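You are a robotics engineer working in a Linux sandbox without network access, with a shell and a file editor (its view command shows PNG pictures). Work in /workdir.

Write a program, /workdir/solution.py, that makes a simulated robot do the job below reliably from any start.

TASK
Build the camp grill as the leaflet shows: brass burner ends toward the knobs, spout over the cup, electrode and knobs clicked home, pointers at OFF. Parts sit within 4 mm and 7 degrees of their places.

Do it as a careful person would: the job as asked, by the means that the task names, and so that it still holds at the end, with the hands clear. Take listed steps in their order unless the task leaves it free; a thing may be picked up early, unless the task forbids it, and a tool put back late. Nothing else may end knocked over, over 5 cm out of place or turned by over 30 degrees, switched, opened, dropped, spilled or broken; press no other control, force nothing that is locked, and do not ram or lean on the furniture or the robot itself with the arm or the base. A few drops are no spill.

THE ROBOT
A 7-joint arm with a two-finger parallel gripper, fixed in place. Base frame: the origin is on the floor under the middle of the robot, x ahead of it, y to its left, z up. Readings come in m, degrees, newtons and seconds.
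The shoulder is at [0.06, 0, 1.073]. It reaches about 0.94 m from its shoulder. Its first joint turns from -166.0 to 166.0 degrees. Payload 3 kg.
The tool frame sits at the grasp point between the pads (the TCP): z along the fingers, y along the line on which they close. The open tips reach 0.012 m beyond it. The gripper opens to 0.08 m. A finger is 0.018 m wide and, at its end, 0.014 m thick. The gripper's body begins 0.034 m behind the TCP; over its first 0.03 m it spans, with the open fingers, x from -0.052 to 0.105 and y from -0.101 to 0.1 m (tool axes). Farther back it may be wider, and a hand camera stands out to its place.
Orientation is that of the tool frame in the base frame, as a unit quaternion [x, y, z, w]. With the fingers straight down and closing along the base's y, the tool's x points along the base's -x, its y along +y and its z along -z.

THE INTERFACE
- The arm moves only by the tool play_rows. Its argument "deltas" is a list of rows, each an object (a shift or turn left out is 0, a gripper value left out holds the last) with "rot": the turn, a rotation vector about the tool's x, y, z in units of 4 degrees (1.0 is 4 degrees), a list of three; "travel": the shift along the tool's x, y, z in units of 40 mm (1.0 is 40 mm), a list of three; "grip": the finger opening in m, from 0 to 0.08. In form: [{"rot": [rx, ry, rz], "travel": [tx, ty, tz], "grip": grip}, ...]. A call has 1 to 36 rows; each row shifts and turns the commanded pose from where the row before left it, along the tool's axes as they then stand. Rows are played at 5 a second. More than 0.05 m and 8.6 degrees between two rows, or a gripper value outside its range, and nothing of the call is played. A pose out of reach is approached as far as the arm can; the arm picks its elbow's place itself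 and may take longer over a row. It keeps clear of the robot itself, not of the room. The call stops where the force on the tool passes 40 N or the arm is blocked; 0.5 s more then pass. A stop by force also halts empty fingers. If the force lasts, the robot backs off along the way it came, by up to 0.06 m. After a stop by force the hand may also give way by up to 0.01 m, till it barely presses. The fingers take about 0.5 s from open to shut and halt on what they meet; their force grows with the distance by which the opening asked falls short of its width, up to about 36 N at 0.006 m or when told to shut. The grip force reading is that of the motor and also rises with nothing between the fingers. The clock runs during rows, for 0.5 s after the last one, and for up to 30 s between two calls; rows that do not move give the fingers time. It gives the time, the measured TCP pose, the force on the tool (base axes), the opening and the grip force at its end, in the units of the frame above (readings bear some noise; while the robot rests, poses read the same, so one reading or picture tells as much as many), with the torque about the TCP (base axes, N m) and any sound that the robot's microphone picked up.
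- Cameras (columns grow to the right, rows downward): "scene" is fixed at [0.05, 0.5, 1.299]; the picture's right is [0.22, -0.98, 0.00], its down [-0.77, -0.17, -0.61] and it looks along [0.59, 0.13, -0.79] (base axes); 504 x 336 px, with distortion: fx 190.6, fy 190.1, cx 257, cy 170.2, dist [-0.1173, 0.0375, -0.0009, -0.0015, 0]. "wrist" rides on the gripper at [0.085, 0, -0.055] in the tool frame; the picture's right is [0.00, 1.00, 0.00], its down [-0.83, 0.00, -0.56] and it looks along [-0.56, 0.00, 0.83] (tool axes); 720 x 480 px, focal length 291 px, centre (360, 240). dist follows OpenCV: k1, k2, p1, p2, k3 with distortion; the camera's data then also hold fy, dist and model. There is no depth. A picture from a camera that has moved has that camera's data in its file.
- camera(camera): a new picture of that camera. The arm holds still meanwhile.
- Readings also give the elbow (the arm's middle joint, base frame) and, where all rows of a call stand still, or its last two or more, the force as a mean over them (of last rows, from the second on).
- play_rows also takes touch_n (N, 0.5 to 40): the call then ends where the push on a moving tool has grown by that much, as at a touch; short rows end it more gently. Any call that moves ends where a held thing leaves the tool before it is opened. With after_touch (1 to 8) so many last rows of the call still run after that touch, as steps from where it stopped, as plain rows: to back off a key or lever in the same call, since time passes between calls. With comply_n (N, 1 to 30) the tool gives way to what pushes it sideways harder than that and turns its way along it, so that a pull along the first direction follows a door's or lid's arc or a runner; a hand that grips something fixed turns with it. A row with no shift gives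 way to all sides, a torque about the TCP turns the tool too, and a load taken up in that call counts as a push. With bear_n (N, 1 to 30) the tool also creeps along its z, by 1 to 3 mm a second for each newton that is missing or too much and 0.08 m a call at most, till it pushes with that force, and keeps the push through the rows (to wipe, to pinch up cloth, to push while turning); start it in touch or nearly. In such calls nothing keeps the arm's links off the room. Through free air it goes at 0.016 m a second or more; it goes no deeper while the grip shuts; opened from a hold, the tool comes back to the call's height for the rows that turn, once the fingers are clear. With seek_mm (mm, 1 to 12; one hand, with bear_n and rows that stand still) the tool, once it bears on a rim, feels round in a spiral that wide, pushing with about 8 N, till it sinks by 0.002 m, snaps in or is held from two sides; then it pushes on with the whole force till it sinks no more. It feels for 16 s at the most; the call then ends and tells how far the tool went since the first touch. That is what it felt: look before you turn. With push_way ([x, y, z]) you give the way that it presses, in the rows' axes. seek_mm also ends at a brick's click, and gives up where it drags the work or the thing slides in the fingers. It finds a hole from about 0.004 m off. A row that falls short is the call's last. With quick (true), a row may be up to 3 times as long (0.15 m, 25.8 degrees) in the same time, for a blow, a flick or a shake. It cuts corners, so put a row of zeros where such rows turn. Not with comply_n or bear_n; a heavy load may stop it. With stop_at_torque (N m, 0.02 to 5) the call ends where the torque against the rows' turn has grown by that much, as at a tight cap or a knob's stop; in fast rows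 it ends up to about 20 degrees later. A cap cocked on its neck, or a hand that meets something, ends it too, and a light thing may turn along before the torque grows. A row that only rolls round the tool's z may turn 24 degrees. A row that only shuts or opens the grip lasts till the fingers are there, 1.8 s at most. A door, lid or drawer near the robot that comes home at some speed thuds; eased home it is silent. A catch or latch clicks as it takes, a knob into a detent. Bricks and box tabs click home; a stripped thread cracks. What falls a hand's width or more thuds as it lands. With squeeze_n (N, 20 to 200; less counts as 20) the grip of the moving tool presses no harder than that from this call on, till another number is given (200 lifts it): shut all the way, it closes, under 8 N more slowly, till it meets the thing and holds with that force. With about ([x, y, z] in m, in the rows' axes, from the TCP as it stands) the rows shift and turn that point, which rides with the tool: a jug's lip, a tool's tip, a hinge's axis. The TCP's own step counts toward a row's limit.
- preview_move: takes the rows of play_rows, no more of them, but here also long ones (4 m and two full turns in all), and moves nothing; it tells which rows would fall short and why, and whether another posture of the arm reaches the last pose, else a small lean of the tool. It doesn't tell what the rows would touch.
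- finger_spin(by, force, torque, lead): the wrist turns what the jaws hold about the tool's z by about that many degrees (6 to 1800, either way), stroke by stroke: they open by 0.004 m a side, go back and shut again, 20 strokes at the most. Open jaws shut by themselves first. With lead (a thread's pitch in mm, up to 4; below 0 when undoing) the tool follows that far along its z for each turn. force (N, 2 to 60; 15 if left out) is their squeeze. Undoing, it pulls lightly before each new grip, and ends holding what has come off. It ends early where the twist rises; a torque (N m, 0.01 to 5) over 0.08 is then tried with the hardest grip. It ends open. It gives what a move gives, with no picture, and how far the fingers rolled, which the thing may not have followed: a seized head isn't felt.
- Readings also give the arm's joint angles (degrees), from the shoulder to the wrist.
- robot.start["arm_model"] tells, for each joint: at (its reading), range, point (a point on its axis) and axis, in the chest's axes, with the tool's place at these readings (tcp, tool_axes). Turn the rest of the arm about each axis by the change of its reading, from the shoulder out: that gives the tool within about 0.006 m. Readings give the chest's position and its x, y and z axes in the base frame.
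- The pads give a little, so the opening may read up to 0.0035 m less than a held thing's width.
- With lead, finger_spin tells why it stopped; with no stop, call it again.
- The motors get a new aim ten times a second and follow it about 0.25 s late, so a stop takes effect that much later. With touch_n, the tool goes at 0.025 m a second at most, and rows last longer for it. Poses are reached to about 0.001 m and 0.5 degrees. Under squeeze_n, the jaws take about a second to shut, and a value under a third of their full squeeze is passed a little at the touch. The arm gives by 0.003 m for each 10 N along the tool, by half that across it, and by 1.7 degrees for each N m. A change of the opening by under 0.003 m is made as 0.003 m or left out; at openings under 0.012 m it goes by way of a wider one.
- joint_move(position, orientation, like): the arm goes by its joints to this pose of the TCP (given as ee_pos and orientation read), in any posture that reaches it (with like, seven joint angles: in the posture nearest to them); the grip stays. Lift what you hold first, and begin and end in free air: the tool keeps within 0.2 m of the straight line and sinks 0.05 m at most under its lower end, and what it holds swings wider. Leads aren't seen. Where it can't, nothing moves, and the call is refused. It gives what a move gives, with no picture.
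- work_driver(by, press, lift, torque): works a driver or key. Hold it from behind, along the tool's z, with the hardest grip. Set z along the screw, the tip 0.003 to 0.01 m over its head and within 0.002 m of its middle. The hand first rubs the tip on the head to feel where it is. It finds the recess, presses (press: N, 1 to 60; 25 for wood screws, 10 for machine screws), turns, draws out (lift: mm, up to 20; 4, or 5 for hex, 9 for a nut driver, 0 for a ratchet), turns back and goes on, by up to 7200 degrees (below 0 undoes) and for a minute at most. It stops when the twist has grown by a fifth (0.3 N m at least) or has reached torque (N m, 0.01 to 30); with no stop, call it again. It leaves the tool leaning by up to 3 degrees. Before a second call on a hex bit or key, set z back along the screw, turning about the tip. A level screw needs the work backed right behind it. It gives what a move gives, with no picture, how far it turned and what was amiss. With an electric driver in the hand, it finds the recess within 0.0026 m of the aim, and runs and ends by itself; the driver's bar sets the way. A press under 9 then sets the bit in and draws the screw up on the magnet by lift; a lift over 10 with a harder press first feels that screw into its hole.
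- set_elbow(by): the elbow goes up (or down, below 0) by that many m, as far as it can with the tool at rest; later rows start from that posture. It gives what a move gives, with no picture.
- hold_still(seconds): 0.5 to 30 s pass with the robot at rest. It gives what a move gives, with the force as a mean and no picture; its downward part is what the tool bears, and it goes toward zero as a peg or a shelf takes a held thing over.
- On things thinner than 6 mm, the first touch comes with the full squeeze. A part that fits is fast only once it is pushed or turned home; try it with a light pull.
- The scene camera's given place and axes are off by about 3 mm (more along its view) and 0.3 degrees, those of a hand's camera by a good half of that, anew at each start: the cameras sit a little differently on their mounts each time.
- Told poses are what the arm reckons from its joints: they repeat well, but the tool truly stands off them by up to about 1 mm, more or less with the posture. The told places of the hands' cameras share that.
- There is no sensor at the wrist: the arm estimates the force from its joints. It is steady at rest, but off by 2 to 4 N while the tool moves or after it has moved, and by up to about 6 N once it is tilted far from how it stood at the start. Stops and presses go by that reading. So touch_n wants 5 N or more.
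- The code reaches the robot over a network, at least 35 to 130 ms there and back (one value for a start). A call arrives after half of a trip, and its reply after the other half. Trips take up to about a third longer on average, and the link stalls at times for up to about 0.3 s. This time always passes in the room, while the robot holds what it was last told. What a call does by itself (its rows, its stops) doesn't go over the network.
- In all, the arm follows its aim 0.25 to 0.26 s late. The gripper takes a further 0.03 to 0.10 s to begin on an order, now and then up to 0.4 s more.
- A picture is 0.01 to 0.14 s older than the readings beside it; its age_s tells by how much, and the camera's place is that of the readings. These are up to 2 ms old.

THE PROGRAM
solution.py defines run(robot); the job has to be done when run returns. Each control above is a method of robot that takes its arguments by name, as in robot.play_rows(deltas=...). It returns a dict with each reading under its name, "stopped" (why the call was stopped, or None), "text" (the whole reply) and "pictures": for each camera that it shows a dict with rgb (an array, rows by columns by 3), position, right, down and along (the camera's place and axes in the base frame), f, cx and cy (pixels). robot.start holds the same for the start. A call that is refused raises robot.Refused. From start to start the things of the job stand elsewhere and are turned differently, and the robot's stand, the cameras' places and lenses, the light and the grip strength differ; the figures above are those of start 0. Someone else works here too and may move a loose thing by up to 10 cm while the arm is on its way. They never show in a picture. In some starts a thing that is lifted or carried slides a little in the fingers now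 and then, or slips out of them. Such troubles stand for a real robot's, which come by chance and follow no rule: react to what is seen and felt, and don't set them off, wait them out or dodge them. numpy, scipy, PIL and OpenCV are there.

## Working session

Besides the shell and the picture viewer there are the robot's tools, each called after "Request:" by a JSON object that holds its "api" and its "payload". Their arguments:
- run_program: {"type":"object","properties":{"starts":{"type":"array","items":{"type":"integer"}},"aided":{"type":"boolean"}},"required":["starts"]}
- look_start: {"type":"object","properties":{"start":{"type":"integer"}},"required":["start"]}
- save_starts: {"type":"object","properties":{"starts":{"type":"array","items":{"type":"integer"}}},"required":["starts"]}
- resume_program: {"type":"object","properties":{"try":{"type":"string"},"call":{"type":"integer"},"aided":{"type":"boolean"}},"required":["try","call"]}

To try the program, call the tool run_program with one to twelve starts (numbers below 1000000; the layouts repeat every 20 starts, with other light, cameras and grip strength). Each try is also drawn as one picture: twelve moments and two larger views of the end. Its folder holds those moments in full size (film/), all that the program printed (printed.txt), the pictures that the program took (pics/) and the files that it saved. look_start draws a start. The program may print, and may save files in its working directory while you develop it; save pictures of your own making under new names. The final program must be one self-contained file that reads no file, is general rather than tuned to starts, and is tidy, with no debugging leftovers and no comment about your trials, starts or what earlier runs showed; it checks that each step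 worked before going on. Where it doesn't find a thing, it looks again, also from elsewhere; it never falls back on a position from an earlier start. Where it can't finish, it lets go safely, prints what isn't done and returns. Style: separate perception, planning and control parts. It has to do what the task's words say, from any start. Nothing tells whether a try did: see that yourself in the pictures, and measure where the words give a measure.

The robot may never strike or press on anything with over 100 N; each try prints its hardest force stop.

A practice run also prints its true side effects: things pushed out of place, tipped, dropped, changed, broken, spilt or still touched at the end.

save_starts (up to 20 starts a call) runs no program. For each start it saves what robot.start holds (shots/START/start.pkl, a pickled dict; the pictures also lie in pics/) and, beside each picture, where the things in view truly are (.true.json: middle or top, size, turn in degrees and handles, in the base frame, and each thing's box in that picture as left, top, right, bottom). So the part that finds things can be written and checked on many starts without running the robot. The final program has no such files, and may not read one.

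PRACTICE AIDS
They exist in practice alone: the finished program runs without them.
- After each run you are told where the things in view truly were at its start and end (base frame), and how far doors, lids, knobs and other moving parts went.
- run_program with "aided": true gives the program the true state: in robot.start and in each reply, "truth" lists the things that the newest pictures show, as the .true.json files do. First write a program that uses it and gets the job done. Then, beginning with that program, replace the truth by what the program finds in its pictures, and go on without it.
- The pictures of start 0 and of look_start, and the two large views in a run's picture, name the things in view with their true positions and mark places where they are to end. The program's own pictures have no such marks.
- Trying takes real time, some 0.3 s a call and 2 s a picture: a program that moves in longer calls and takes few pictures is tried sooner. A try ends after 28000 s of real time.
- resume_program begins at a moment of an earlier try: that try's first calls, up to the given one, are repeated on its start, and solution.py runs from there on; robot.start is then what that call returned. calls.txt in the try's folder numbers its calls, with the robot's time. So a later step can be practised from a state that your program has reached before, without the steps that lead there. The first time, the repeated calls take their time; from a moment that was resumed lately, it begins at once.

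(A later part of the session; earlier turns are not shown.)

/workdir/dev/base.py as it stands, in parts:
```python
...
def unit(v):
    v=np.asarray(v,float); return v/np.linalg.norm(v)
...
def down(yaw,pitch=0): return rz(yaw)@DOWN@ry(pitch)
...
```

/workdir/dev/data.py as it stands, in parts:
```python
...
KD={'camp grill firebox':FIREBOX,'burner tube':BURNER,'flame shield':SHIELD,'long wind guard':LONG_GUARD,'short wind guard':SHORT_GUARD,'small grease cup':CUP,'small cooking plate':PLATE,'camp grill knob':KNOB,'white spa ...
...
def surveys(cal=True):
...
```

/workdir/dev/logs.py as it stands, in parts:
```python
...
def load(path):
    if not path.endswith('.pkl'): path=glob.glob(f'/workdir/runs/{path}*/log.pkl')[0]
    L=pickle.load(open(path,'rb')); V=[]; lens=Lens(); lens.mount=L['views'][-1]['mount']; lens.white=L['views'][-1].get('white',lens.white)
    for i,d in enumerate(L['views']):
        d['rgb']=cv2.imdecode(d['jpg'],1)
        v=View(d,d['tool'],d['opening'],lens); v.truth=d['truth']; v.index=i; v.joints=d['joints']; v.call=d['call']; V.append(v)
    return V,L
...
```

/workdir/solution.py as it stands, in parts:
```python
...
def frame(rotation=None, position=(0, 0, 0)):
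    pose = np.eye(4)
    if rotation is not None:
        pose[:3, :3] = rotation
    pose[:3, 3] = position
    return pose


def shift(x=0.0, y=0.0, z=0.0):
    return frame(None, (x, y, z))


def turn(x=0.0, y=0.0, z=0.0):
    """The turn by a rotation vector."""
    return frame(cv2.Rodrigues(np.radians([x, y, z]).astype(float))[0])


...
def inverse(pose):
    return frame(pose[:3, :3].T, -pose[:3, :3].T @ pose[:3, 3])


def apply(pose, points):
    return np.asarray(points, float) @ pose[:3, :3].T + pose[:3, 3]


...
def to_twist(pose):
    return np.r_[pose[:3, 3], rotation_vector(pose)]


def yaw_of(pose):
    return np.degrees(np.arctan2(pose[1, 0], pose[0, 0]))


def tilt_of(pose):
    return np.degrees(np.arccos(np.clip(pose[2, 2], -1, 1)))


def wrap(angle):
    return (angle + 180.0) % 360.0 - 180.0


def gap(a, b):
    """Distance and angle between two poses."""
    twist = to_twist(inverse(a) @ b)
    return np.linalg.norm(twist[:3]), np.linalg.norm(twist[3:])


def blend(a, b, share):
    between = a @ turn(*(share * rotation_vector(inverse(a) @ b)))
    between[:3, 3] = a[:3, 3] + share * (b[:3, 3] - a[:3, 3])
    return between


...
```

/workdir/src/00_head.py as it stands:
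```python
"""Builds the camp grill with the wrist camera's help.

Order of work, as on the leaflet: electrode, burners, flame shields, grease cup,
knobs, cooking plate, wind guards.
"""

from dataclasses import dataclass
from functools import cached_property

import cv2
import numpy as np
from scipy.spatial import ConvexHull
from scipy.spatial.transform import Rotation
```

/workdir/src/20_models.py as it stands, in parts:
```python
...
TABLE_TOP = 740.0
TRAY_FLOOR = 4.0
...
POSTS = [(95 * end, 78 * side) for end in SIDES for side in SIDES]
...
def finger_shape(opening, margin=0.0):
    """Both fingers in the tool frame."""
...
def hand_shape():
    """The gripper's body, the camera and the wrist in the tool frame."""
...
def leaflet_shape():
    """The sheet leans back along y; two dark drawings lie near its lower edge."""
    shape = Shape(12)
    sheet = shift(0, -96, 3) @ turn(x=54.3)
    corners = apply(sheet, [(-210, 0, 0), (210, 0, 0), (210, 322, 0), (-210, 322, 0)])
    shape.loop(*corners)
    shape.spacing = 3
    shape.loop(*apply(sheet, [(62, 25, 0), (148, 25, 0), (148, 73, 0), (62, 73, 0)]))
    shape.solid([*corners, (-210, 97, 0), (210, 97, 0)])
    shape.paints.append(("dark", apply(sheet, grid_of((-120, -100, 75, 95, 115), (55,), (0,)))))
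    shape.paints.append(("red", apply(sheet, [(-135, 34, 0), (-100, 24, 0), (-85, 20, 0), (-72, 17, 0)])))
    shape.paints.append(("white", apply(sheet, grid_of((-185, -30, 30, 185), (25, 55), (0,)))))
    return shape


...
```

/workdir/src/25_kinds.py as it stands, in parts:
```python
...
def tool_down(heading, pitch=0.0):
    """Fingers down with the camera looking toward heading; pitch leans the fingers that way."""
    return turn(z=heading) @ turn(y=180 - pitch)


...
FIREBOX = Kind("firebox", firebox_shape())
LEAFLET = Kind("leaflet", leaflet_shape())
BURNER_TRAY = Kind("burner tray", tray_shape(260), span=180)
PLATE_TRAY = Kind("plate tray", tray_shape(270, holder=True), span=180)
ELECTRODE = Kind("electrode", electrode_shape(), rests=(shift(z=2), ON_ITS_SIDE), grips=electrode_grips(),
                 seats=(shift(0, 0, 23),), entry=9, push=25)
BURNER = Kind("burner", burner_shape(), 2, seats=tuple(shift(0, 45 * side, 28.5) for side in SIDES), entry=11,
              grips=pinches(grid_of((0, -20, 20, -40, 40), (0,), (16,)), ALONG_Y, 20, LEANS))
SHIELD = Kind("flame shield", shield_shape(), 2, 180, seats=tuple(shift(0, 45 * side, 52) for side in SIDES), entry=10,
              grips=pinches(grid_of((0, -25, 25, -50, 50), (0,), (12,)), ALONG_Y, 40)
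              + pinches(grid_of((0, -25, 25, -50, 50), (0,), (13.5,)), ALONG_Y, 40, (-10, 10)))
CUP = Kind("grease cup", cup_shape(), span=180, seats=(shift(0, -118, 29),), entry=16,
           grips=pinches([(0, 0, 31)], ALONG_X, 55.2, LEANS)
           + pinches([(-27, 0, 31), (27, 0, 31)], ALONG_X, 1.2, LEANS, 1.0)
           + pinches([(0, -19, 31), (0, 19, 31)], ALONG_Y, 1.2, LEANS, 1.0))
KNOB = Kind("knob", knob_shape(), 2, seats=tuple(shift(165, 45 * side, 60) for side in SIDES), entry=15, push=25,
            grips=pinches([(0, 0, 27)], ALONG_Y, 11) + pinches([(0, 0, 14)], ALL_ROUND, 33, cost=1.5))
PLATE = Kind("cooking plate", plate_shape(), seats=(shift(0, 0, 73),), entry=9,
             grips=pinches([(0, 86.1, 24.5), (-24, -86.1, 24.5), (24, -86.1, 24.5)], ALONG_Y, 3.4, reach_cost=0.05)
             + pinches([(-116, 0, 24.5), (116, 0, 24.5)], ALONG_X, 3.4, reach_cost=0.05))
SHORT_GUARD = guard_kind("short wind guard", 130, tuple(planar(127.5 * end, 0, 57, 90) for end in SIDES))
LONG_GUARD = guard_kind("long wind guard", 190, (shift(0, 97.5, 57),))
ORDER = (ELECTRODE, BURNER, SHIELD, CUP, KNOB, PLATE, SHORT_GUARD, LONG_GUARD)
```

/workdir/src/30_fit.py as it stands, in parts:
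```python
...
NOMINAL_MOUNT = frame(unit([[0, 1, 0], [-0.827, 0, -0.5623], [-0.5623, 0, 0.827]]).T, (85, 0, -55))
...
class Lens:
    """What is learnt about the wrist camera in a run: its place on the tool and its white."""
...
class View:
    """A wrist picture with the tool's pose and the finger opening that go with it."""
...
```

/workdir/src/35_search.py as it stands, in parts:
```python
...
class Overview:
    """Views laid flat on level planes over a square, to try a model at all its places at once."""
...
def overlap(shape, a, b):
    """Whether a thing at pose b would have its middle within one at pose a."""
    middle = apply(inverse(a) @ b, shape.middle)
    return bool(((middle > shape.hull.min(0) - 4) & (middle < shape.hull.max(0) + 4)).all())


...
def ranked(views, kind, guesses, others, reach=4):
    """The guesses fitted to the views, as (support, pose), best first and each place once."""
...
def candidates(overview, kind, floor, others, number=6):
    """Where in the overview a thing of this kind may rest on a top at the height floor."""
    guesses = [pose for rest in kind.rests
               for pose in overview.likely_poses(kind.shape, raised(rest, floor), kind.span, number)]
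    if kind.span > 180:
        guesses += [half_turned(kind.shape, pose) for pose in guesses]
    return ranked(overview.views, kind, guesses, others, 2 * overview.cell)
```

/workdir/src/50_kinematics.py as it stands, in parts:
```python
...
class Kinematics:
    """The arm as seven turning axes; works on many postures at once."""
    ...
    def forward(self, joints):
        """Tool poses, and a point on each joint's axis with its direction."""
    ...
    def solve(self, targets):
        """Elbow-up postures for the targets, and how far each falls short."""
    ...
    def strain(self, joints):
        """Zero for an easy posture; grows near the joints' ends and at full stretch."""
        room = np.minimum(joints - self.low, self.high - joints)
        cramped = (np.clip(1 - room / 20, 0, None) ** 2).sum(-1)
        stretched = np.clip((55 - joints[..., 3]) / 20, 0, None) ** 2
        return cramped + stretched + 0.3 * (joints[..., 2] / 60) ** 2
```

```bash
cd /workdir; sed -i 's/sheet = shift(0, -96, 3) @ turn(x=54.3)/sheet = shift(0, -96.5, 5.5) @ turn(x=54.3)/' src/20_models.py
cat > src/40_world.py <<'E'
# ----------------------------------------------------------------------------
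# Perception: what stands where
# ----------------------------------------------------------------------------

FOUND = 0.45
WORK_AREA = (400.0, 380.0), 620.0
GUARD_CLIPS = {LONG_GUARD: (PLATE_TRAY, [(0, 142)]), SHORT_GUARD: (BURNER_TRAY, [(-20, 142), (20, 105)])}
PACKED_IN = {PLATE: PLATE_TRAY, CUP: PLATE_TRAY, KNOB: PLATE_TRAY, ELECTRODE: PLATE_TRAY,
             SHIELD: BURNER_TRAY, BURNER: BURNER_TRAY}


@dataclass(eq=False)
class Thing:
    kind: Kind
    pose: np.ndarray
    seat: int = None            # the number of the kind's seat, once it is in place

    @property
    def middle(self):
        return apply(self.pose, self.kind.shape.middle)


class World:
    """The things on the table, as last seen."""

    def __init__(self):
        self.things = []

    def all(self, kind):
        return [thing for thing in self.things if thing.kind is kind]

    def one(self, kind):
        return next(iter(self.all(kind)), None)

    def loose(self, kind):
        return [thing for thing in self.all(kind) if thing.seat is None]

    def free_seats(self, kind):
        return [seat for seat in range(len(kind.seats)) if all(thing.seat != seat for thing in self.all(kind))]

    def others(self, *left_out):
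        return [(thing.kind.shape, thing.pose) for thing in self.things if thing not in left_out]

    def seat_pose(self, kind, seat):
        return self.one(FIREBOX).pose @ kind.seats[seat]

    def move_firebox(self, pose):
        firebox = self.one(FIREBOX)
        change = pose @ inverse(firebox.pose)
        for thing in self.things:
            if thing is firebox or thing.seat is not None:
                thing.pose = change @ thing.pose

    def _add(self, kind, found):
        for quality, pose in found:
            if quality > FOUND and len(self.all(kind)) < kind.count:
                if not any(overlap(kind.shape, thing.pose, pose) for thing in self.all(kind)):
                    self.things.append(Thing(kind, pose))

    def find_furnishings(self, views):
        """Finds the firebox, the leaflet and the two trays, whose closed ends face away from the robot."""
        overview = Overview(views, *WORK_AREA, 4.0)
        for kind in (FIREBOX, LEAFLET):
            if not self.all(kind):
                self._add(kind, candidates(overview, kind, TABLE_TOP, self.others(), 4))
        kinds = [kind for kind in (PLATE_TRAY, BURNER_TRAY) if not self.all(kind)]
        options = [candidates(overview, kind, TABLE_TOP, self.others(), 4) for kind in kinds]
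        choices = [choice for choice in product(*options)
                   if len(choice) < 2 or not overlap(PLATE_TRAY.shape, choice[0][1], choice[1][1])]
        best = max(choices, key=lambda choice: sum(quality for quality, _ in choice), default=())
        for kind, (quality, pose) in zip(kinds, best):
            self._add(kind, [(quality + 0.1, pose if pose[:2, 1] @ pose[:2, 3] > 0 else pose @ turn(z=180))])

    def find_parts(self, views):
        """Looks for the parts that are missing, in and round the trays they are packed in."""
        for kind, (tray, clips) in GUARD_CLIPS.items():
            if self.all(tray) and len(self.all(kind)) < kind.count:
                guesses = [self.one(tray).pose @ shift(x, y, TRAY_FLOOR) for x, y in clips]
                self._add(kind, ranked(views, kind, guesses, self.others()))
        overviews = {tray: Overview(views, self.one(tray).pose[:3, 3], 300, 2.0)
                     for tray in (PLATE_TRAY, BURNER_TRAY) if self.all(tray)}
        for kind, tray in PACKED_IN.items():
            if tray in overviews and len(self.all(kind)) < kind.count:
                self._add(kind, candidates(overviews[tray], kind, TABLE_TOP + TRAY_FLOOR, self.others()))
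E
cat > src/55_relief.py <<'E'
# ----------------------------------------------------------------------------
# Planning: free space above the table
# ----------------------------------------------------------------------------

class Relief:
    """How high things stand over each square mm. What is above it can also leave straight up."""

    BORDER = 90

    def __init__(self, things, heading):
        local = [(shape, turn(z=-heading) @ pose) for shape, pose in things]
        outline = np.vstack([apply(pose, shape.hull) for shape, pose in local])[:, :2]
        corner = outline.min(0) - self.BORDER
        self.to_map = shift(*-corner) @ turn(z=-heading)
        heights = np.full((outline.max(0) + self.BORDER - corner).astype(int), TABLE_TOP, np.float32)
        for shape, pose in things:
            for planes, corners in zip(shape.planes, shape.corners):
                self._stamp(heights, planes @ inverse(self.to_map @ pose), apply(self.to_map @ pose, corners))
        self.maps = {0: heights}

    @staticmethod
    def _stamp(heights, planes, corners):
        low, high = np.floor(corners.min(0)).astype(int), np.ceil(corners.max(0)).astype(int) + 1
        x, y = np.ogrid[low[0]:high[0], low[1]:high[1]]
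        top, bottom = corners[:, 2].max() + 0 * (x + y), corners[:, 2].min() + 0 * (x + y)
        for a, b, c, d in planes:
            level = (0.3 * np.hypot(a, b) - d - a * x - b * y) / (c if abs(c) > 1e-6 else 1e-6)
            top, bottom = (np.minimum(top, level), bottom) if c > -1e-6 else (top, np.maximum(bottom, level))
        patch = heights[low[0]:high[0], low[1]:high[1]]
        patch[:] = np.maximum(patch, np.where(top >= bottom, top, 0))

    def room(self, poses, points, *margins):
        """For each margin and pose, how far the points stay above things widened by that margin."""
        for margin in margins:
            if margin not in self.maps:
                self.maps[margin] = cv2.dilate(self.maps[0], np.ones((2 * margin + 1,) * 2, np.uint8))
        poses = (self.to_map @ np.asarray(poses)).astype(np.float32)
        x, y, z = (poses[:, :3, :3] @ np.asarray(points, np.float32).T + poses[:, :3, 3:]).transpose(1, 0, 2)
        rows, columns = self.maps[0].shape
        cells = np.clip(x + 0.5, 0, rows - 1).astype(int) * columns + np.clip(y + 0.5, 0, columns - 1).astype(int)
        return [(z - self.maps[margin].ravel()[cells]).min(1) for margin in margins]
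E
cat > src/60_planner.py <<'E'
# ----------------------------------------------------------------------------
# Planning: grips, viewpoints and routes
# ----------------------------------------------------------------------------

RELEASE_GAP = 3.5


@dataclass
class Plan:
    """How to take a part and where to put it."""
    grip: Grip
    opening: float
    target: np.ndarray
    cost: float


def heading_of(tool):
    return np.degrees(np.arctan2(-tool[0, 1], tool[1, 1]))


class Planner:
    """Chooses tool poses that the arm reaches and that keep the hand clear of things."""

    def __init__(self, kinematics, world):
        self.kinematics, self.world = kinematics, world
        self.hand, self.coarse_hand = hand_shape().skin(4), hand_shape().skin(14)
        self.shut_fingers = finger_shape(0.1).skin(2)

    def relief(self, *left_out):
        return Relief(self.world.others(*left_out), yaw_of(self.world.one(FIREBOX).pose))

    def fingers(self, opening):
        return self.shut_fingers + np.sign(self.shut_fingers[:, 1:2]) * (0, opening / 2, 0)

    def body(self, opening, load=None):
        """Points on all that travels with the tool; load is a shape with its pose in the tool frame."""
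        points = [self.coarse_hand, self.fingers(opening)[::12]]
        return np.vstack(points + ([apply(load[1], load[0].skin(12))] if load else []))

    def finger_risk(self, relief, poses, opening):
        rooms = relief.room(poses, self.fingers(opening), 0, 1, 2, 4)
        return np.where(rooms[0] < 0.4, np.inf, np.dot((1.0, 0.6, 0.3), np.array(rooms[1:]) < 0.4))

    def hand_risk(self, relief, poses):
        near, far = relief.room(poses, self.hand, 2, 7)
        return np.where(near < 1.5, np.inf, np.clip(1 - far / 8, 0, 1))

    def effort(self, relief, poses):
        """Postures for the poses and their strain, which is endless where the arm can't go."""
        joints, short = self.kinematics.solve(poses)
        _, anchors, _ = self.kinematics.forward(joints)
        blocked = short > 0.5
        for share in (0.0, 0.3, 0.6):
            link = anchors[:, 4] + share * (anchors[:, 3] - anchors[:, 4])
            blocked |= relief.room([shift(*point) for point in link], [(0, 0, 0)], 70)[0] < 75
        return joints, np.where(blocked, np.inf, self.kinematics.strain(joints))

    def _rate(self, relief, poses, costs, steepest):
        """Adds the hand's risk and the arm's strain to the costs; also gives the postures."""
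        costs = np.where(-poses[:, 2, 2] < np.cos(np.radians(steepest)), np.inf, costs)
        joints = np.zeros((len(poses), 7))
        for measure in ("hand", "arm"):
            good = np.isfinite(costs)
            if good.any() and measure == "hand":
                costs[good] += self.hand_risk(relief, poses[good])
            elif good.any():
                joints[good], strain = self.effort(relief, poses[good])
                costs[good] += strain + self.effort(relief, shift(z=70) @ poses[good])[1]
        return costs, joints

    def plans(self, thing, targets, steepest=50, grips=None):
        """The ways to take the thing and to put it at one of the target poses, best first."""
        relief, shape = self.relief(thing), thing.kind.shape
        grips = [grip for grip in (thing.kind.grips if grips is None else grips)
                 if not shape.touches(apply(grip.tool, self.hand), 3)]
        picks = np.array([thing.pose @ grip.tool for grip in grips])
        costs, openings = np.zeros(len(grips)), np.zeros(len(grips))
        for k, grip in enumerate(grips):
            costs[k], openings[k] = min((self.finger_risk(relief, picks[k:k + 1], grip.width + play)[0] + cost,
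                                         grip.width + play) for play, cost in ((14, 0), (9, 0.2), (5, 0.6), (3, 1.2)))
        costs, pick_joints = self._rate(relief, picks, costs + [grip.cost for grip in grips], 50)
        pairs = [(k, target) for k in np.flatnonzero(np.isfinite(costs)) for target in targets]
        if not pairs:
            return []
        places = np.array([target @ grips[k].tool for k, target in pairs])
        totals = [costs[k] + self.finger_risk(relief, [place], grips[k].width + RELEASE_GAP)[0]
                  for (k, _), place in zip(pairs, places)]
        totals, place_joints = self._rate(relief, places, totals, steepest)
        totals += np.abs(place_joints - pick_joints[[k for k, _ in pairs]])[:, 4:].sum(1) / 300
        return [Plan(grips[pairs[n][0]], openings[pairs[n][0]], pairs[n][1], totals[n])
                for n in np.argsort(totals) if np.isfinite(totals[n])]

    def viewpoint(self, point, distance, heading, body, pitch=-12):
        """A free tool pose with the point in clear view, as near as may be to the wishes."""
        relief = self.relief()
        ray = NOMINAL_MOUNT[:3, :3] @ unit((0, -0.15, 1))
        wishes = grid_of(np.arange(-180, 180, 15), (0, -15, 15, 30), (0, 30, 70, 120))
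        poses = np.array([shift(*point) @ tool_down(heading + turned, pitch + leaned)
                          @ shift(*(-NOMINAL_MOUNT[:3, 3] - (distance + back) * ray)) for turned, leaned, back in wishes])
        costs = np.abs(wishes) @ (1 / 45, 1 / 25, 1 / 40) + self.effort(relief, poses)[1]
        costs[relief.room(poses, body, 15)[0] < 15] = np.inf
        return poses[costs.argmin()] if np.isfinite(costs.min()) else None

    def routes(self, start, joints, goal, body, relief):
        """Ways from start to goal, lowest first: straight up, across above all things, straight down."""
        goal_joints = self.kinematics.solve([goal])[0][0]
        expected = (goal_joints - joints) @ (1, 0, 1, 0, 0, 0, -1)
        swing = expected + wrap(heading_of(goal) - heading_of(start) - expected)
        unswung = frame(turn(z=-swing)[:3, :3] @ goal[:3, :3], goal[:3, 3])
        distance, angle = gap(start, unswung)
        shares = np.linspace(0, 1, int(np.clip(max(distance / 20, (angle + abs(swing)) / 8), 2, 30)) + 1)
        inward = unit((self.kinematics.anchors[0] - (start + goal)[:3, 3] / 2) * (1, 1, 0))
        routes = []
        for bow in (0, 80, -80, 160):
            poses = np.array([blend(start, unswung, share) for share in shares])
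            poses[:, :3, :3] = [turn(z=share * swing)[:3, :3] for share in shares] @ poses[:, :3, :3]
            poses[:, :3, 3] += np.outer(bow * np.sin(np.pi * shares), inward)
            lack = 12 - relief.room(poses, body, 15)[0]
            level = np.where(lack > 0, poses[:, 2, 3] + lack, 0).max()
            poses[:, 2, 3] = np.maximum(poses[:, 2, 3], level)
            routes.append((poses[:, 2, 3].mean() + abs(bow) / 3, list(poses)))
        return [poses for _, poses in sorted(routes, key=lambda route: route[0])]
E
cat > src/70_arm.py <<'E'
# ----------------------------------------------------------------------------
# Control: the robot's tools in mm and degrees
# ----------------------------------------------------------------------------

class Trouble(Exception):
    """A step did not go as it should."""


def row_between(a, b):
    twist = to_twist(inverse(a) @ b)
    return {"travel": (twist[:3] / 40).tolist(), "rot": (twist[3:] / 4).tolist()}


class Arm:
    """Moves the tool along poses, works the fingers and takes pictures."""

    def __init__(self, robot):
        self.robot = robot
        self.kinematics = Kinematics(robot.start["arm_model"], robot.start["chest position"])
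        self.lens = Lens()
        self.camera_offsets = []
        self._note(robot.start)

    def _note(self, reply):
        self.reply = reply
        rotation = Rotation.from_quat(reply["orientation"]).as_matrix()
        self.pose = frame(rotation, 1000 * np.array(reply["ee_pos"]))
        self.joints = np.array(reply["joint angles"], float)
        self.opening = 1000 * reply["gripper_width"]
        self.force = np.array(reply["contact_force"], float)
        self.stopped = reply["stopped"]

    def play(self, rows, **options):
        """Plays the rows; tells whether they ran to their end."""
        for first in range(0, len(rows), 36):
            self._note(self.robot.play_rows(deltas=rows[first:first + 36], **options))
            if self.stopped:
                return False
        return True

    def rows(self, poses, step, start=None):
        """Rows of at most step mm through the poses."""
        rows, last = [], self.pose if start is None else start
        for pose in poses:
            distance, angle = gap(last, pose)
            count = int(max(distance / step, angle / 8.3)) + 1
            between = [blend(last, pose, k / count) for k in range(count + 1)]
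            rows += [row_between(a, b) for a, b in zip(between[:-1], between[1:])]
            last = pose
        return rows

    def move(self, pose, step=20.0, **options):
        return self.play(self.rows([pose], step), **options)

    def can_follow(self, poses):
        rows = [row_between(a, b) for a, b in zip([self.pose, *poses], poses)]
        return "row" not in str(self.robot.preview_move(deltas=rows).get("would fall short"))

    def take_route(self, route, goal):
        """Up to the route, along it and down to the goal, with a pause at each corner."""
        rise, fall = (abs(a[2, 3] - b[2, 3]) > 3 for a, b in ((self.pose, route[0]), (route[-1], goal)))
        return self.play(self.rows(route[:1], 18) + [{}] * int(rise) + self.rows(route[1:], 35, route[0])
                         + [{}] * int(fall) + self.rows([goal], 18, route[-1]))

    def raise_elbow(self):
        self._note(self.robot.set_elbow(by=0.25))

    def set_fingers(self, opening, **options):
        self.play([{"grip": float(np.clip(opening, 0, 80)) / 1000}], **options)

    def rest(self, seconds=0.5):
        self._note(self.robot.hold_still(seconds=seconds))

    def look(self):
        """A wrist picture. Its camera data tell the tool's pose more finely than the readings."""
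        self.rest()
        picture = self.robot.camera(camera="wrist")["pictures"]["wrist"]
        axes = np.array([picture["right"], picture["down"], picture["along"]]).T
        camera = frame(Rotation.from_matrix(axes).as_matrix(), 1000 * np.array(picture["position"]))
        tool = camera @ inverse(NOMINAL_MOUNT)
        self.camera_offsets.append(tool[:3, 3] - self.pose[:3, 3])
        self.pose = shift(*-np.mean(self.camera_offsets, 0)) @ tool
        return View(picture, self.pose, self.opening, self.lens)
E
sed -i 's/^from functools import cached_property/from functools import cached_property\nfrom itertools import product/' src/00_head.py
cat > tmp/t7.py <<'E'
import sys; sys.path.insert(0,'dev')
from data import *
cv2.setNumThreads(1)
st=pickle.load(open('shots/0/start.pkl','rb')); K=Kinematics(st['arm_model'],st['chest position'])
def targets(kind,pose): return [pose@turn(z=a) for a in (range(0,360,30) if kind is ELECTRODE else range(0,360,int(kind.span)))]
for d,V,T in list(surveys())[int(sys.argv[1])::2]:
    W=World(); W.things=[Thing(KD[n],p) for n,p in T]; P=Planner(K,W); out=[]; t0=time.time()
    for kind in ORDER:
        for _ in kind.seats:
            best=None
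            if kind is ELECTRODE and tilt_of(W.one(kind).pose)>45:
                t=W.one(kind); pl=P.plans(t,[p for x,y in POSTS for p in targets(kind,W.one(FIREBOX).pose@shift(x,y,73))],95)
                out.append('park '+('%.1f o%.0f h%.0f t%.0f'%(pl[0].cost,pl[0].opening,heading_of(pl[0].target@pl[0].grip.tool),180-tilt_of(pl[0].target@pl[0].grip.tool)) if pl else 'NONE'))
                t.pose=pl[0].target if pl else W.one(FIREBOX).pose@shift(95,78,73)
            opts=[(pl[0].cost,i,t,s,pl[0]) for i,(t,s) in enumerate(product(W.loose(kind),W.free_seats(kind))) for pl in [P.plans(t,targets(kind,W.seat_pose(kind,s)))] if pl]
            if opts:
                c,_,t,s,pl=min(opts); g=pl.grip.tool; out.append(f'{kind.name[:3]} {c:.1f}'+(f' x{g[0,3]:.0f}' if abs(g[0,3])>1 else '')+(f' p{180-tilt_of(g):.0f}' if tilt_of(g)<179 else ''))
            else: t=W.loose(kind)[0]; s=W.free_seats(kind)[0]; out.append(kind.name[:3]+' NONE')
            t.seat=s; t.pose=W.seat_pose(kind,s)
    print(d[-2:],'%.0fs'%(time.time()-t0),'|'.join(out),flush=True)
E
export OMP_NUM_THREADS=1 OPENBLAS_NUM_THREADS=1; python3 tmp/t7.py 0 > tmp/o0 2>&1 & python3 tmp/t7.py 1 > tmp/o1 2>&1; wait; cat tmp/o0 tmp/o1
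```

```text
20 4s park NONE|ele 0.0|bur 1.5|bur 2.5|fla 0.7 x25|fla NONE|gre 0.3|kno 0.2|kno 0.2|coo 4.7 x-24|sho 0.1|sho 0.6 x-29|lon 0.9 p10
24 4s park NONE|ele 0.1|bur 1.3|bur 2.2|fla 0.8 p10|fla NONE|gre 0.9 p10|kno 0.2|kno 0.2|coo 4.8|sho 0.2|sho 0.3|lon 0.1
12 4s ele 0.0|bur 1.3|bur 2.3|fla 0.7 x25|fla NONE|gre 0.5|kno 0.2|kno 0.4|coo 4.6 x-24|sho 0.1|sho 0.3|lon 0.1
15 4s park 1.0 o22 h-164 t90|ele 0.0|bur 1.2|bur 1.3|fla 1.0|fla NONE|gre 0.1|kno 0.2|kno 0.2|coo 4.6 x24|sho 0.2|sho 0.3|lon 1.2 x49 p10
18 4s ele 0.1|bur 1.5|bur 3.1|fla 0.5|fla NONE|gre 0.3|kno 0.7|kno 1.0|coo 4.7 x-24|sho 0.1|sho 0.3|lon 0.2
t6 3s ele 0.1|bur 1.6|bur 2.5|fla 0.4|fla NONE|gre 0.2|kno 0.5|kno 0.6|coo 5.0 x-24|sho 0.3|sho 0.4|lon 0.2
23 4s ele 0.0|bur 1.6|bur 2.6|fla 0.4|fla NONE|gre 0.2|kno 0.5|kno 0.5|coo 5.0 x-24|sho 0.3|sho 0.4|lon 1.3 x49 p10
27 3s park 2.1 o27 h-106 t90|ele 0.0|bur 1.2|bur 2.1|fla 0.4|fla NONE|gre 0.1|kno 0.2|kno 0.3|coo 4.6 x-24|sho 1.4 x-43 p10|sho 2.1 x-29 p30|lon 0.1
13 4s ele 0.0|bur 1.5|bur 2.5|fla 0.5|fla NONE|gre 0.2|kno 0.8|kno 1.1|coo 4.7 x-24|sho 0.1|sho 0.5 x-14|lon 0.2
17 4s ele 0.0|bur 1.3|bur 2.2|fla 0.8 p10|fla NONE|gre 0.6 p10|kno 0.1|kno 0.3|coo 4.7 x-24|sho 0.1|sho 0.3|lon 0.1
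t2 4s park NONE|ele 0.1|bur 1.3|bur 2.2|fla 0.8 p10|fla NONE|gre 1.5 p10|kno 0.2|kno 0.3|coo 5.1 x-24|sho 0.2|sho 0.3|lon 0.1
t9 4s park NONE|ele 0.1|bur 1.3|bur 2.2|fla 0.9 p10|fla NONE|gre 0.2|kno 0.5|kno 0.5|coo 4.5|sho 0.1|sho 2.1 p30|lon 0.3
```

```bash
cd /workdir; ls; ls src dev tmp runs; wc -l src/*; cat src/00_head.py src/10_geometry.py
```

```text
dev
pics
runs
shots
solution.py
src
start0
tmp
dev:
base.py
build.py
data.py
e1.py
e2.py
e3.py
e4.py
lib.py
lm.py
logs.py
mm.py
rect.py
spy.py
tools.py

runs:
002_start1
003_start2
004_start16
005_start7
006_start8
008_start8
009_start20
009_start23
009_start24
009_start27
010_start12
010_start13
010_start15
010_start17
010_start18
010_start2
010_start6
010_start9

src:
00_head.py
10_geometry.py
20_models.py
25_kinds.py
30_fit.py
35_search.py
40_world.py
50_kinematics.py
55_relief.py
60_planner.py
70_arm.py

tmp:
a.png
b.png
ba.py
c.png
c1.py
c2.py
c3.py
c4.py
cal.pkl
cal.py
k1.py
mont.py
mont0.png
mont1.png
mont2.png
o0
o1
t1.py
t2.py
t3.py
t4.py
t5.py
t6.py
t7.py
tab.py
   14 src/00_head.py
  205 src/10_geometry.py
  215 src/20_models.py
   78 src/25_kinds.py
  214 src/30_fit.py
  148 src/35_search.py
   84 src/40_world.py
   72 src/50_kinematics.py
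   41 src/55_relief.py
  122 src/60_planner.py
   83 src/70_arm.py
 1276 total
"""Builds the camp grill with the wrist camera's help.

Order of work, as on the leaflet: electrode, burners, flame shields, grease cup,
knobs, cooking plate, wind guards.
"""

from dataclasses import dataclass
from functools import cached_property
from itertools import product

import cv2
import numpy as np
from scipy.spatial import ConvexHull
from scipy.spatial.transform import Rotation
# ----------------------------------------------------------------------------
# Geometry: poses are 4 x 4 matrices, lengths are in mm and angles in degrees
# ----------------------------------------------------------------------------

UP = np.array([0.0, 0.0, 1.0])


def unit(v):
    v = np.asarray(v, float)
    return v / np.maximum(np.linalg.norm(v, axis=-1, keepdims=True), 1e-12)


def frame(rotation=None, position=(0, 0, 0)):
    pose = np.eye(4)
    if rotation is not None:
        pose[:3, :3] = rotation
    pose[:3, 3] = position
    return pose


def shift(x=0.0, y=0.0, z=0.0):
    return frame(None, (x, y, z))


def turn(x=0.0, y=0.0, z=0.0):
    """The turn by a rotation vector."""
    return frame(cv2.Rodrigues(np.radians([x, y, z]).astype(float))[0])


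def planar(x, y, z, yaw):
    return shift(x, y, z) @ turn(z=yaw)


def inverse(pose):
    return frame(pose[:3, :3].T, -pose[:3, :3].T @ pose[:3, 3])


def apply(pose, points):
    return np.asarray(points, float) @ pose[:3, :3].T + pose[:3, 3]


def rotation_vector(pose):
    return np.degrees(Rotation.from_matrix(pose[:3, :3]).as_rotvec())


def from_twist(twist):
    return shift(*twist[:3]) @ turn(*twist[3:])


def to_twist(pose):
    return np.r_[pose[:3, 3], rotation_vector(pose)]


def yaw_of(pose):
    return np.degrees(np.arctan2(pose[1, 0], pose[0, 0]))


def tilt_of(pose):
    return np.degrees(np.arccos(np.clip(pose[2, 2], -1, 1)))


def wrap(angle):
    return (angle + 180.0) % 360.0 - 180.0


def gap(a, b):
    """Distance and angle between two poses."""
    twist = to_twist(inverse(a) @ b)
    return np.linalg.norm(twist[:3]), np.linalg.norm(twist[3:])


def blend(a, b, share):
    between = a @ turn(*(share * rotation_vector(inverse(a) @ b)))
    between[:3, 3] = a[:3, 3] + share * (b[:3, 3] - a[:3, 3])
    return between


def raised(pose, height):
    return shift(z=height) @ pose


def grid_of(*axes):
    """All combinations of the values, one in each row."""
    return np.stack(np.meshgrid(*axes, indexing="ij"), -1).reshape(-1, len(axes)).astype(float)


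def ring_points(centre, axis, radius, count):
    """Points round an axis, with their tangents."""
    first = unit(np.cross(axis, np.eye(3)[np.abs(axis).argmin()]))
    second = np.cross(unit(axis), first)
    angle = (np.arange(count)[:, None] + 0.5) * 2 * np.pi / count
    return (centre + radius * (np.cos(angle) * first + np.sin(angle) * second),
            np.cos(angle) * second - np.sin(angle) * first)


class Shape:
    """A rigid thing: convex solids, the edges that show in pictures, and coloured spots."""

    def __init__(self, spacing):
        self.spacing = spacing
        self.planes, self.corners, self.rods, self.paints = [], [], [], []
        self.points = np.zeros((0, 3))
        self.tangents = np.zeros((0, 3))
        self.edge_ids = np.zeros(0, int)
        self.fine = np.zeros(0, bool)

    def _add_edge(self, points, tangents, fine=False):
        self.fine = np.r_[self.fine, np.full(len(points), fine)]
        number = self.edge_ids.max(initial=-1) + 1
        self.points = np.vstack([self.points, points])
        self.tangents = np.vstack([self.tangents, np.broadcast_to(tangents, points.shape)])
        self.edge_ids = np.r_[self.edge_ids, np.full(len(points), number)]

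    def _between(self, a, b):
        count = max(2, round(np.linalg.norm(b - a) / self.spacing))
        return a + (np.arange(count)[:, None] + 0.7) / (count + 0.4) * (b - a)

    def line(self, *corners):
        corners = np.array(corners, float)
        for a, b in zip(corners[:-1], corners[1:]):
            self._add_edge(self._between(a, b), unit(b - a))

    def loop(self, *corners):
        self.line(*corners, corners[0])

    def rectangle(self, xs, ys, z):
        self.loop((xs[0], ys[0], z), (xs[1], ys[0], z), (xs[1], ys[1], z), (xs[0], ys[1], z))

    def circle(self, centre, radius, axis=UP, fine=False):
        """A fine one counts only from close by, once the pose is nearly right."""
        self._add_edge(*ring_points(centre, axis, radius, max(8, 2 * round(np.pi * radius / self.spacing))), fine)

    def solid(self, corners):
        corners = np.array(corners, float)
        self.planes.append(np.unique(ConvexHull(corners).equations.round(5), axis=0))
        self.corners.append(corners)

    def block(self, xs, ys, zs):
        self.solid(grid_of(xs, ys, zs))

    def rod(self, a, b, radius, outline=True):
        """A cylinder from a to b; its outline depends on where it is seen from."""
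        a, b = np.array(a, float), np.array(b, float)
        self.solid(np.vstack([ring_points(end, b - a, radius, 12)[0] for end in (a, b)]))
        if outline:
            self.rods.append((self._between(a, b), unit(b - a), radius))

    def paint(self, colour, xs, ys, zs):
        self.paints.append((colour, grid_of(xs, ys, zs)))

    @cached_property
    def hull(self):
        corners = np.vstack(self.corners)
        return corners[ConvexHull(corners).vertices]

    @cached_property
    def middle(self):
        return (self.hull.min(0) + self.hull.max(0)) / 2

    def edges_from(self, eye):
        """Edge points and their tangents, with the rods' outlines as seen from eye."""
        points, tangents = [self.points], [self.tangents]
        for core, axis, radius in self.rods:
            across = np.cross(axis, eye - core[0])
            share = radius / max(np.linalg.norm(across), 1e-6)
            if share < 0.7:
                for side in (-1, 1):
                    normal = share * np.cross(unit(across), axis) + side * np.sqrt(1 - share ** 2) * unit(across)
                    points.append(core + radius * normal)
                    tangents.append(np.tile(axis, (len(core), 1)))
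        return np.vstack(points), np.vstack(tangents)

    def hides(self, eye, points, margin=-0.25):
        """Which points lie behind the solids, grown by margin, as seen from eye."""
        hidden = np.zeros(len(points), bool)
        rays = (points - eye).astype(np.float32)
        spans = np.maximum(np.linalg.norm(rays, axis=1), 1e-6)
        nearest = np.clip(rays @ (self.middle - eye) / spans ** 2, 0, 1)[:, None] * rays + eye - self.middle
        if not (np.linalg.norm(nearest, axis=1) < np.linalg.norm(self.hull - self.middle, axis=1).max() + 1).any():
            return hidden
        for planes in self.planes:
            room = (margin - planes[:, 3] - planes[:, :3] @ eye).astype(np.float32)[:, None]
            rate = planes[:, :3].astype(np.float32) @ rays.T
            rate[rate == 0] = 1e-9
            share = room / rate
            enter = np.where(rate < 0, share, 0).max(0)
            leave = np.where(rate > 0, share, 1).min(0)
            hidden |= np.maximum(enter, 0) < np.minimum(leave, 1)
        return hidden

    def touches(self, points, margin):
        """Whether any of the points lies in the solids, grown by margin."""
        return any(((planes[:, :3] @ points.T + planes[:, 3:]).max(0) < margin).any() for planes in self.planes)

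    def skin(self, spacing):
        """Points that cover the solids' faces, at most about spacing apart."""
        points = []
        for corners in self.corners:
            for a, b, c in corners[ConvexHull(corners).simplices]:
                counts = [int(np.linalg.norm(end - a) / spacing) + 2 for end in (b, c)]
                shares = grid_of(*(np.linspace(0, 1, count) for count in counts))
                shares[shares.sum(1) > 1] /= shares[shares.sum(1) > 1].sum(1, keepdims=True)
                points.append(a + shares @ [b - a, c - a])
        points = np.vstack(points)
        return points[np.unique(np.round(points / (0.7 * spacing)), axis=0, return_index=True)[1]]
```

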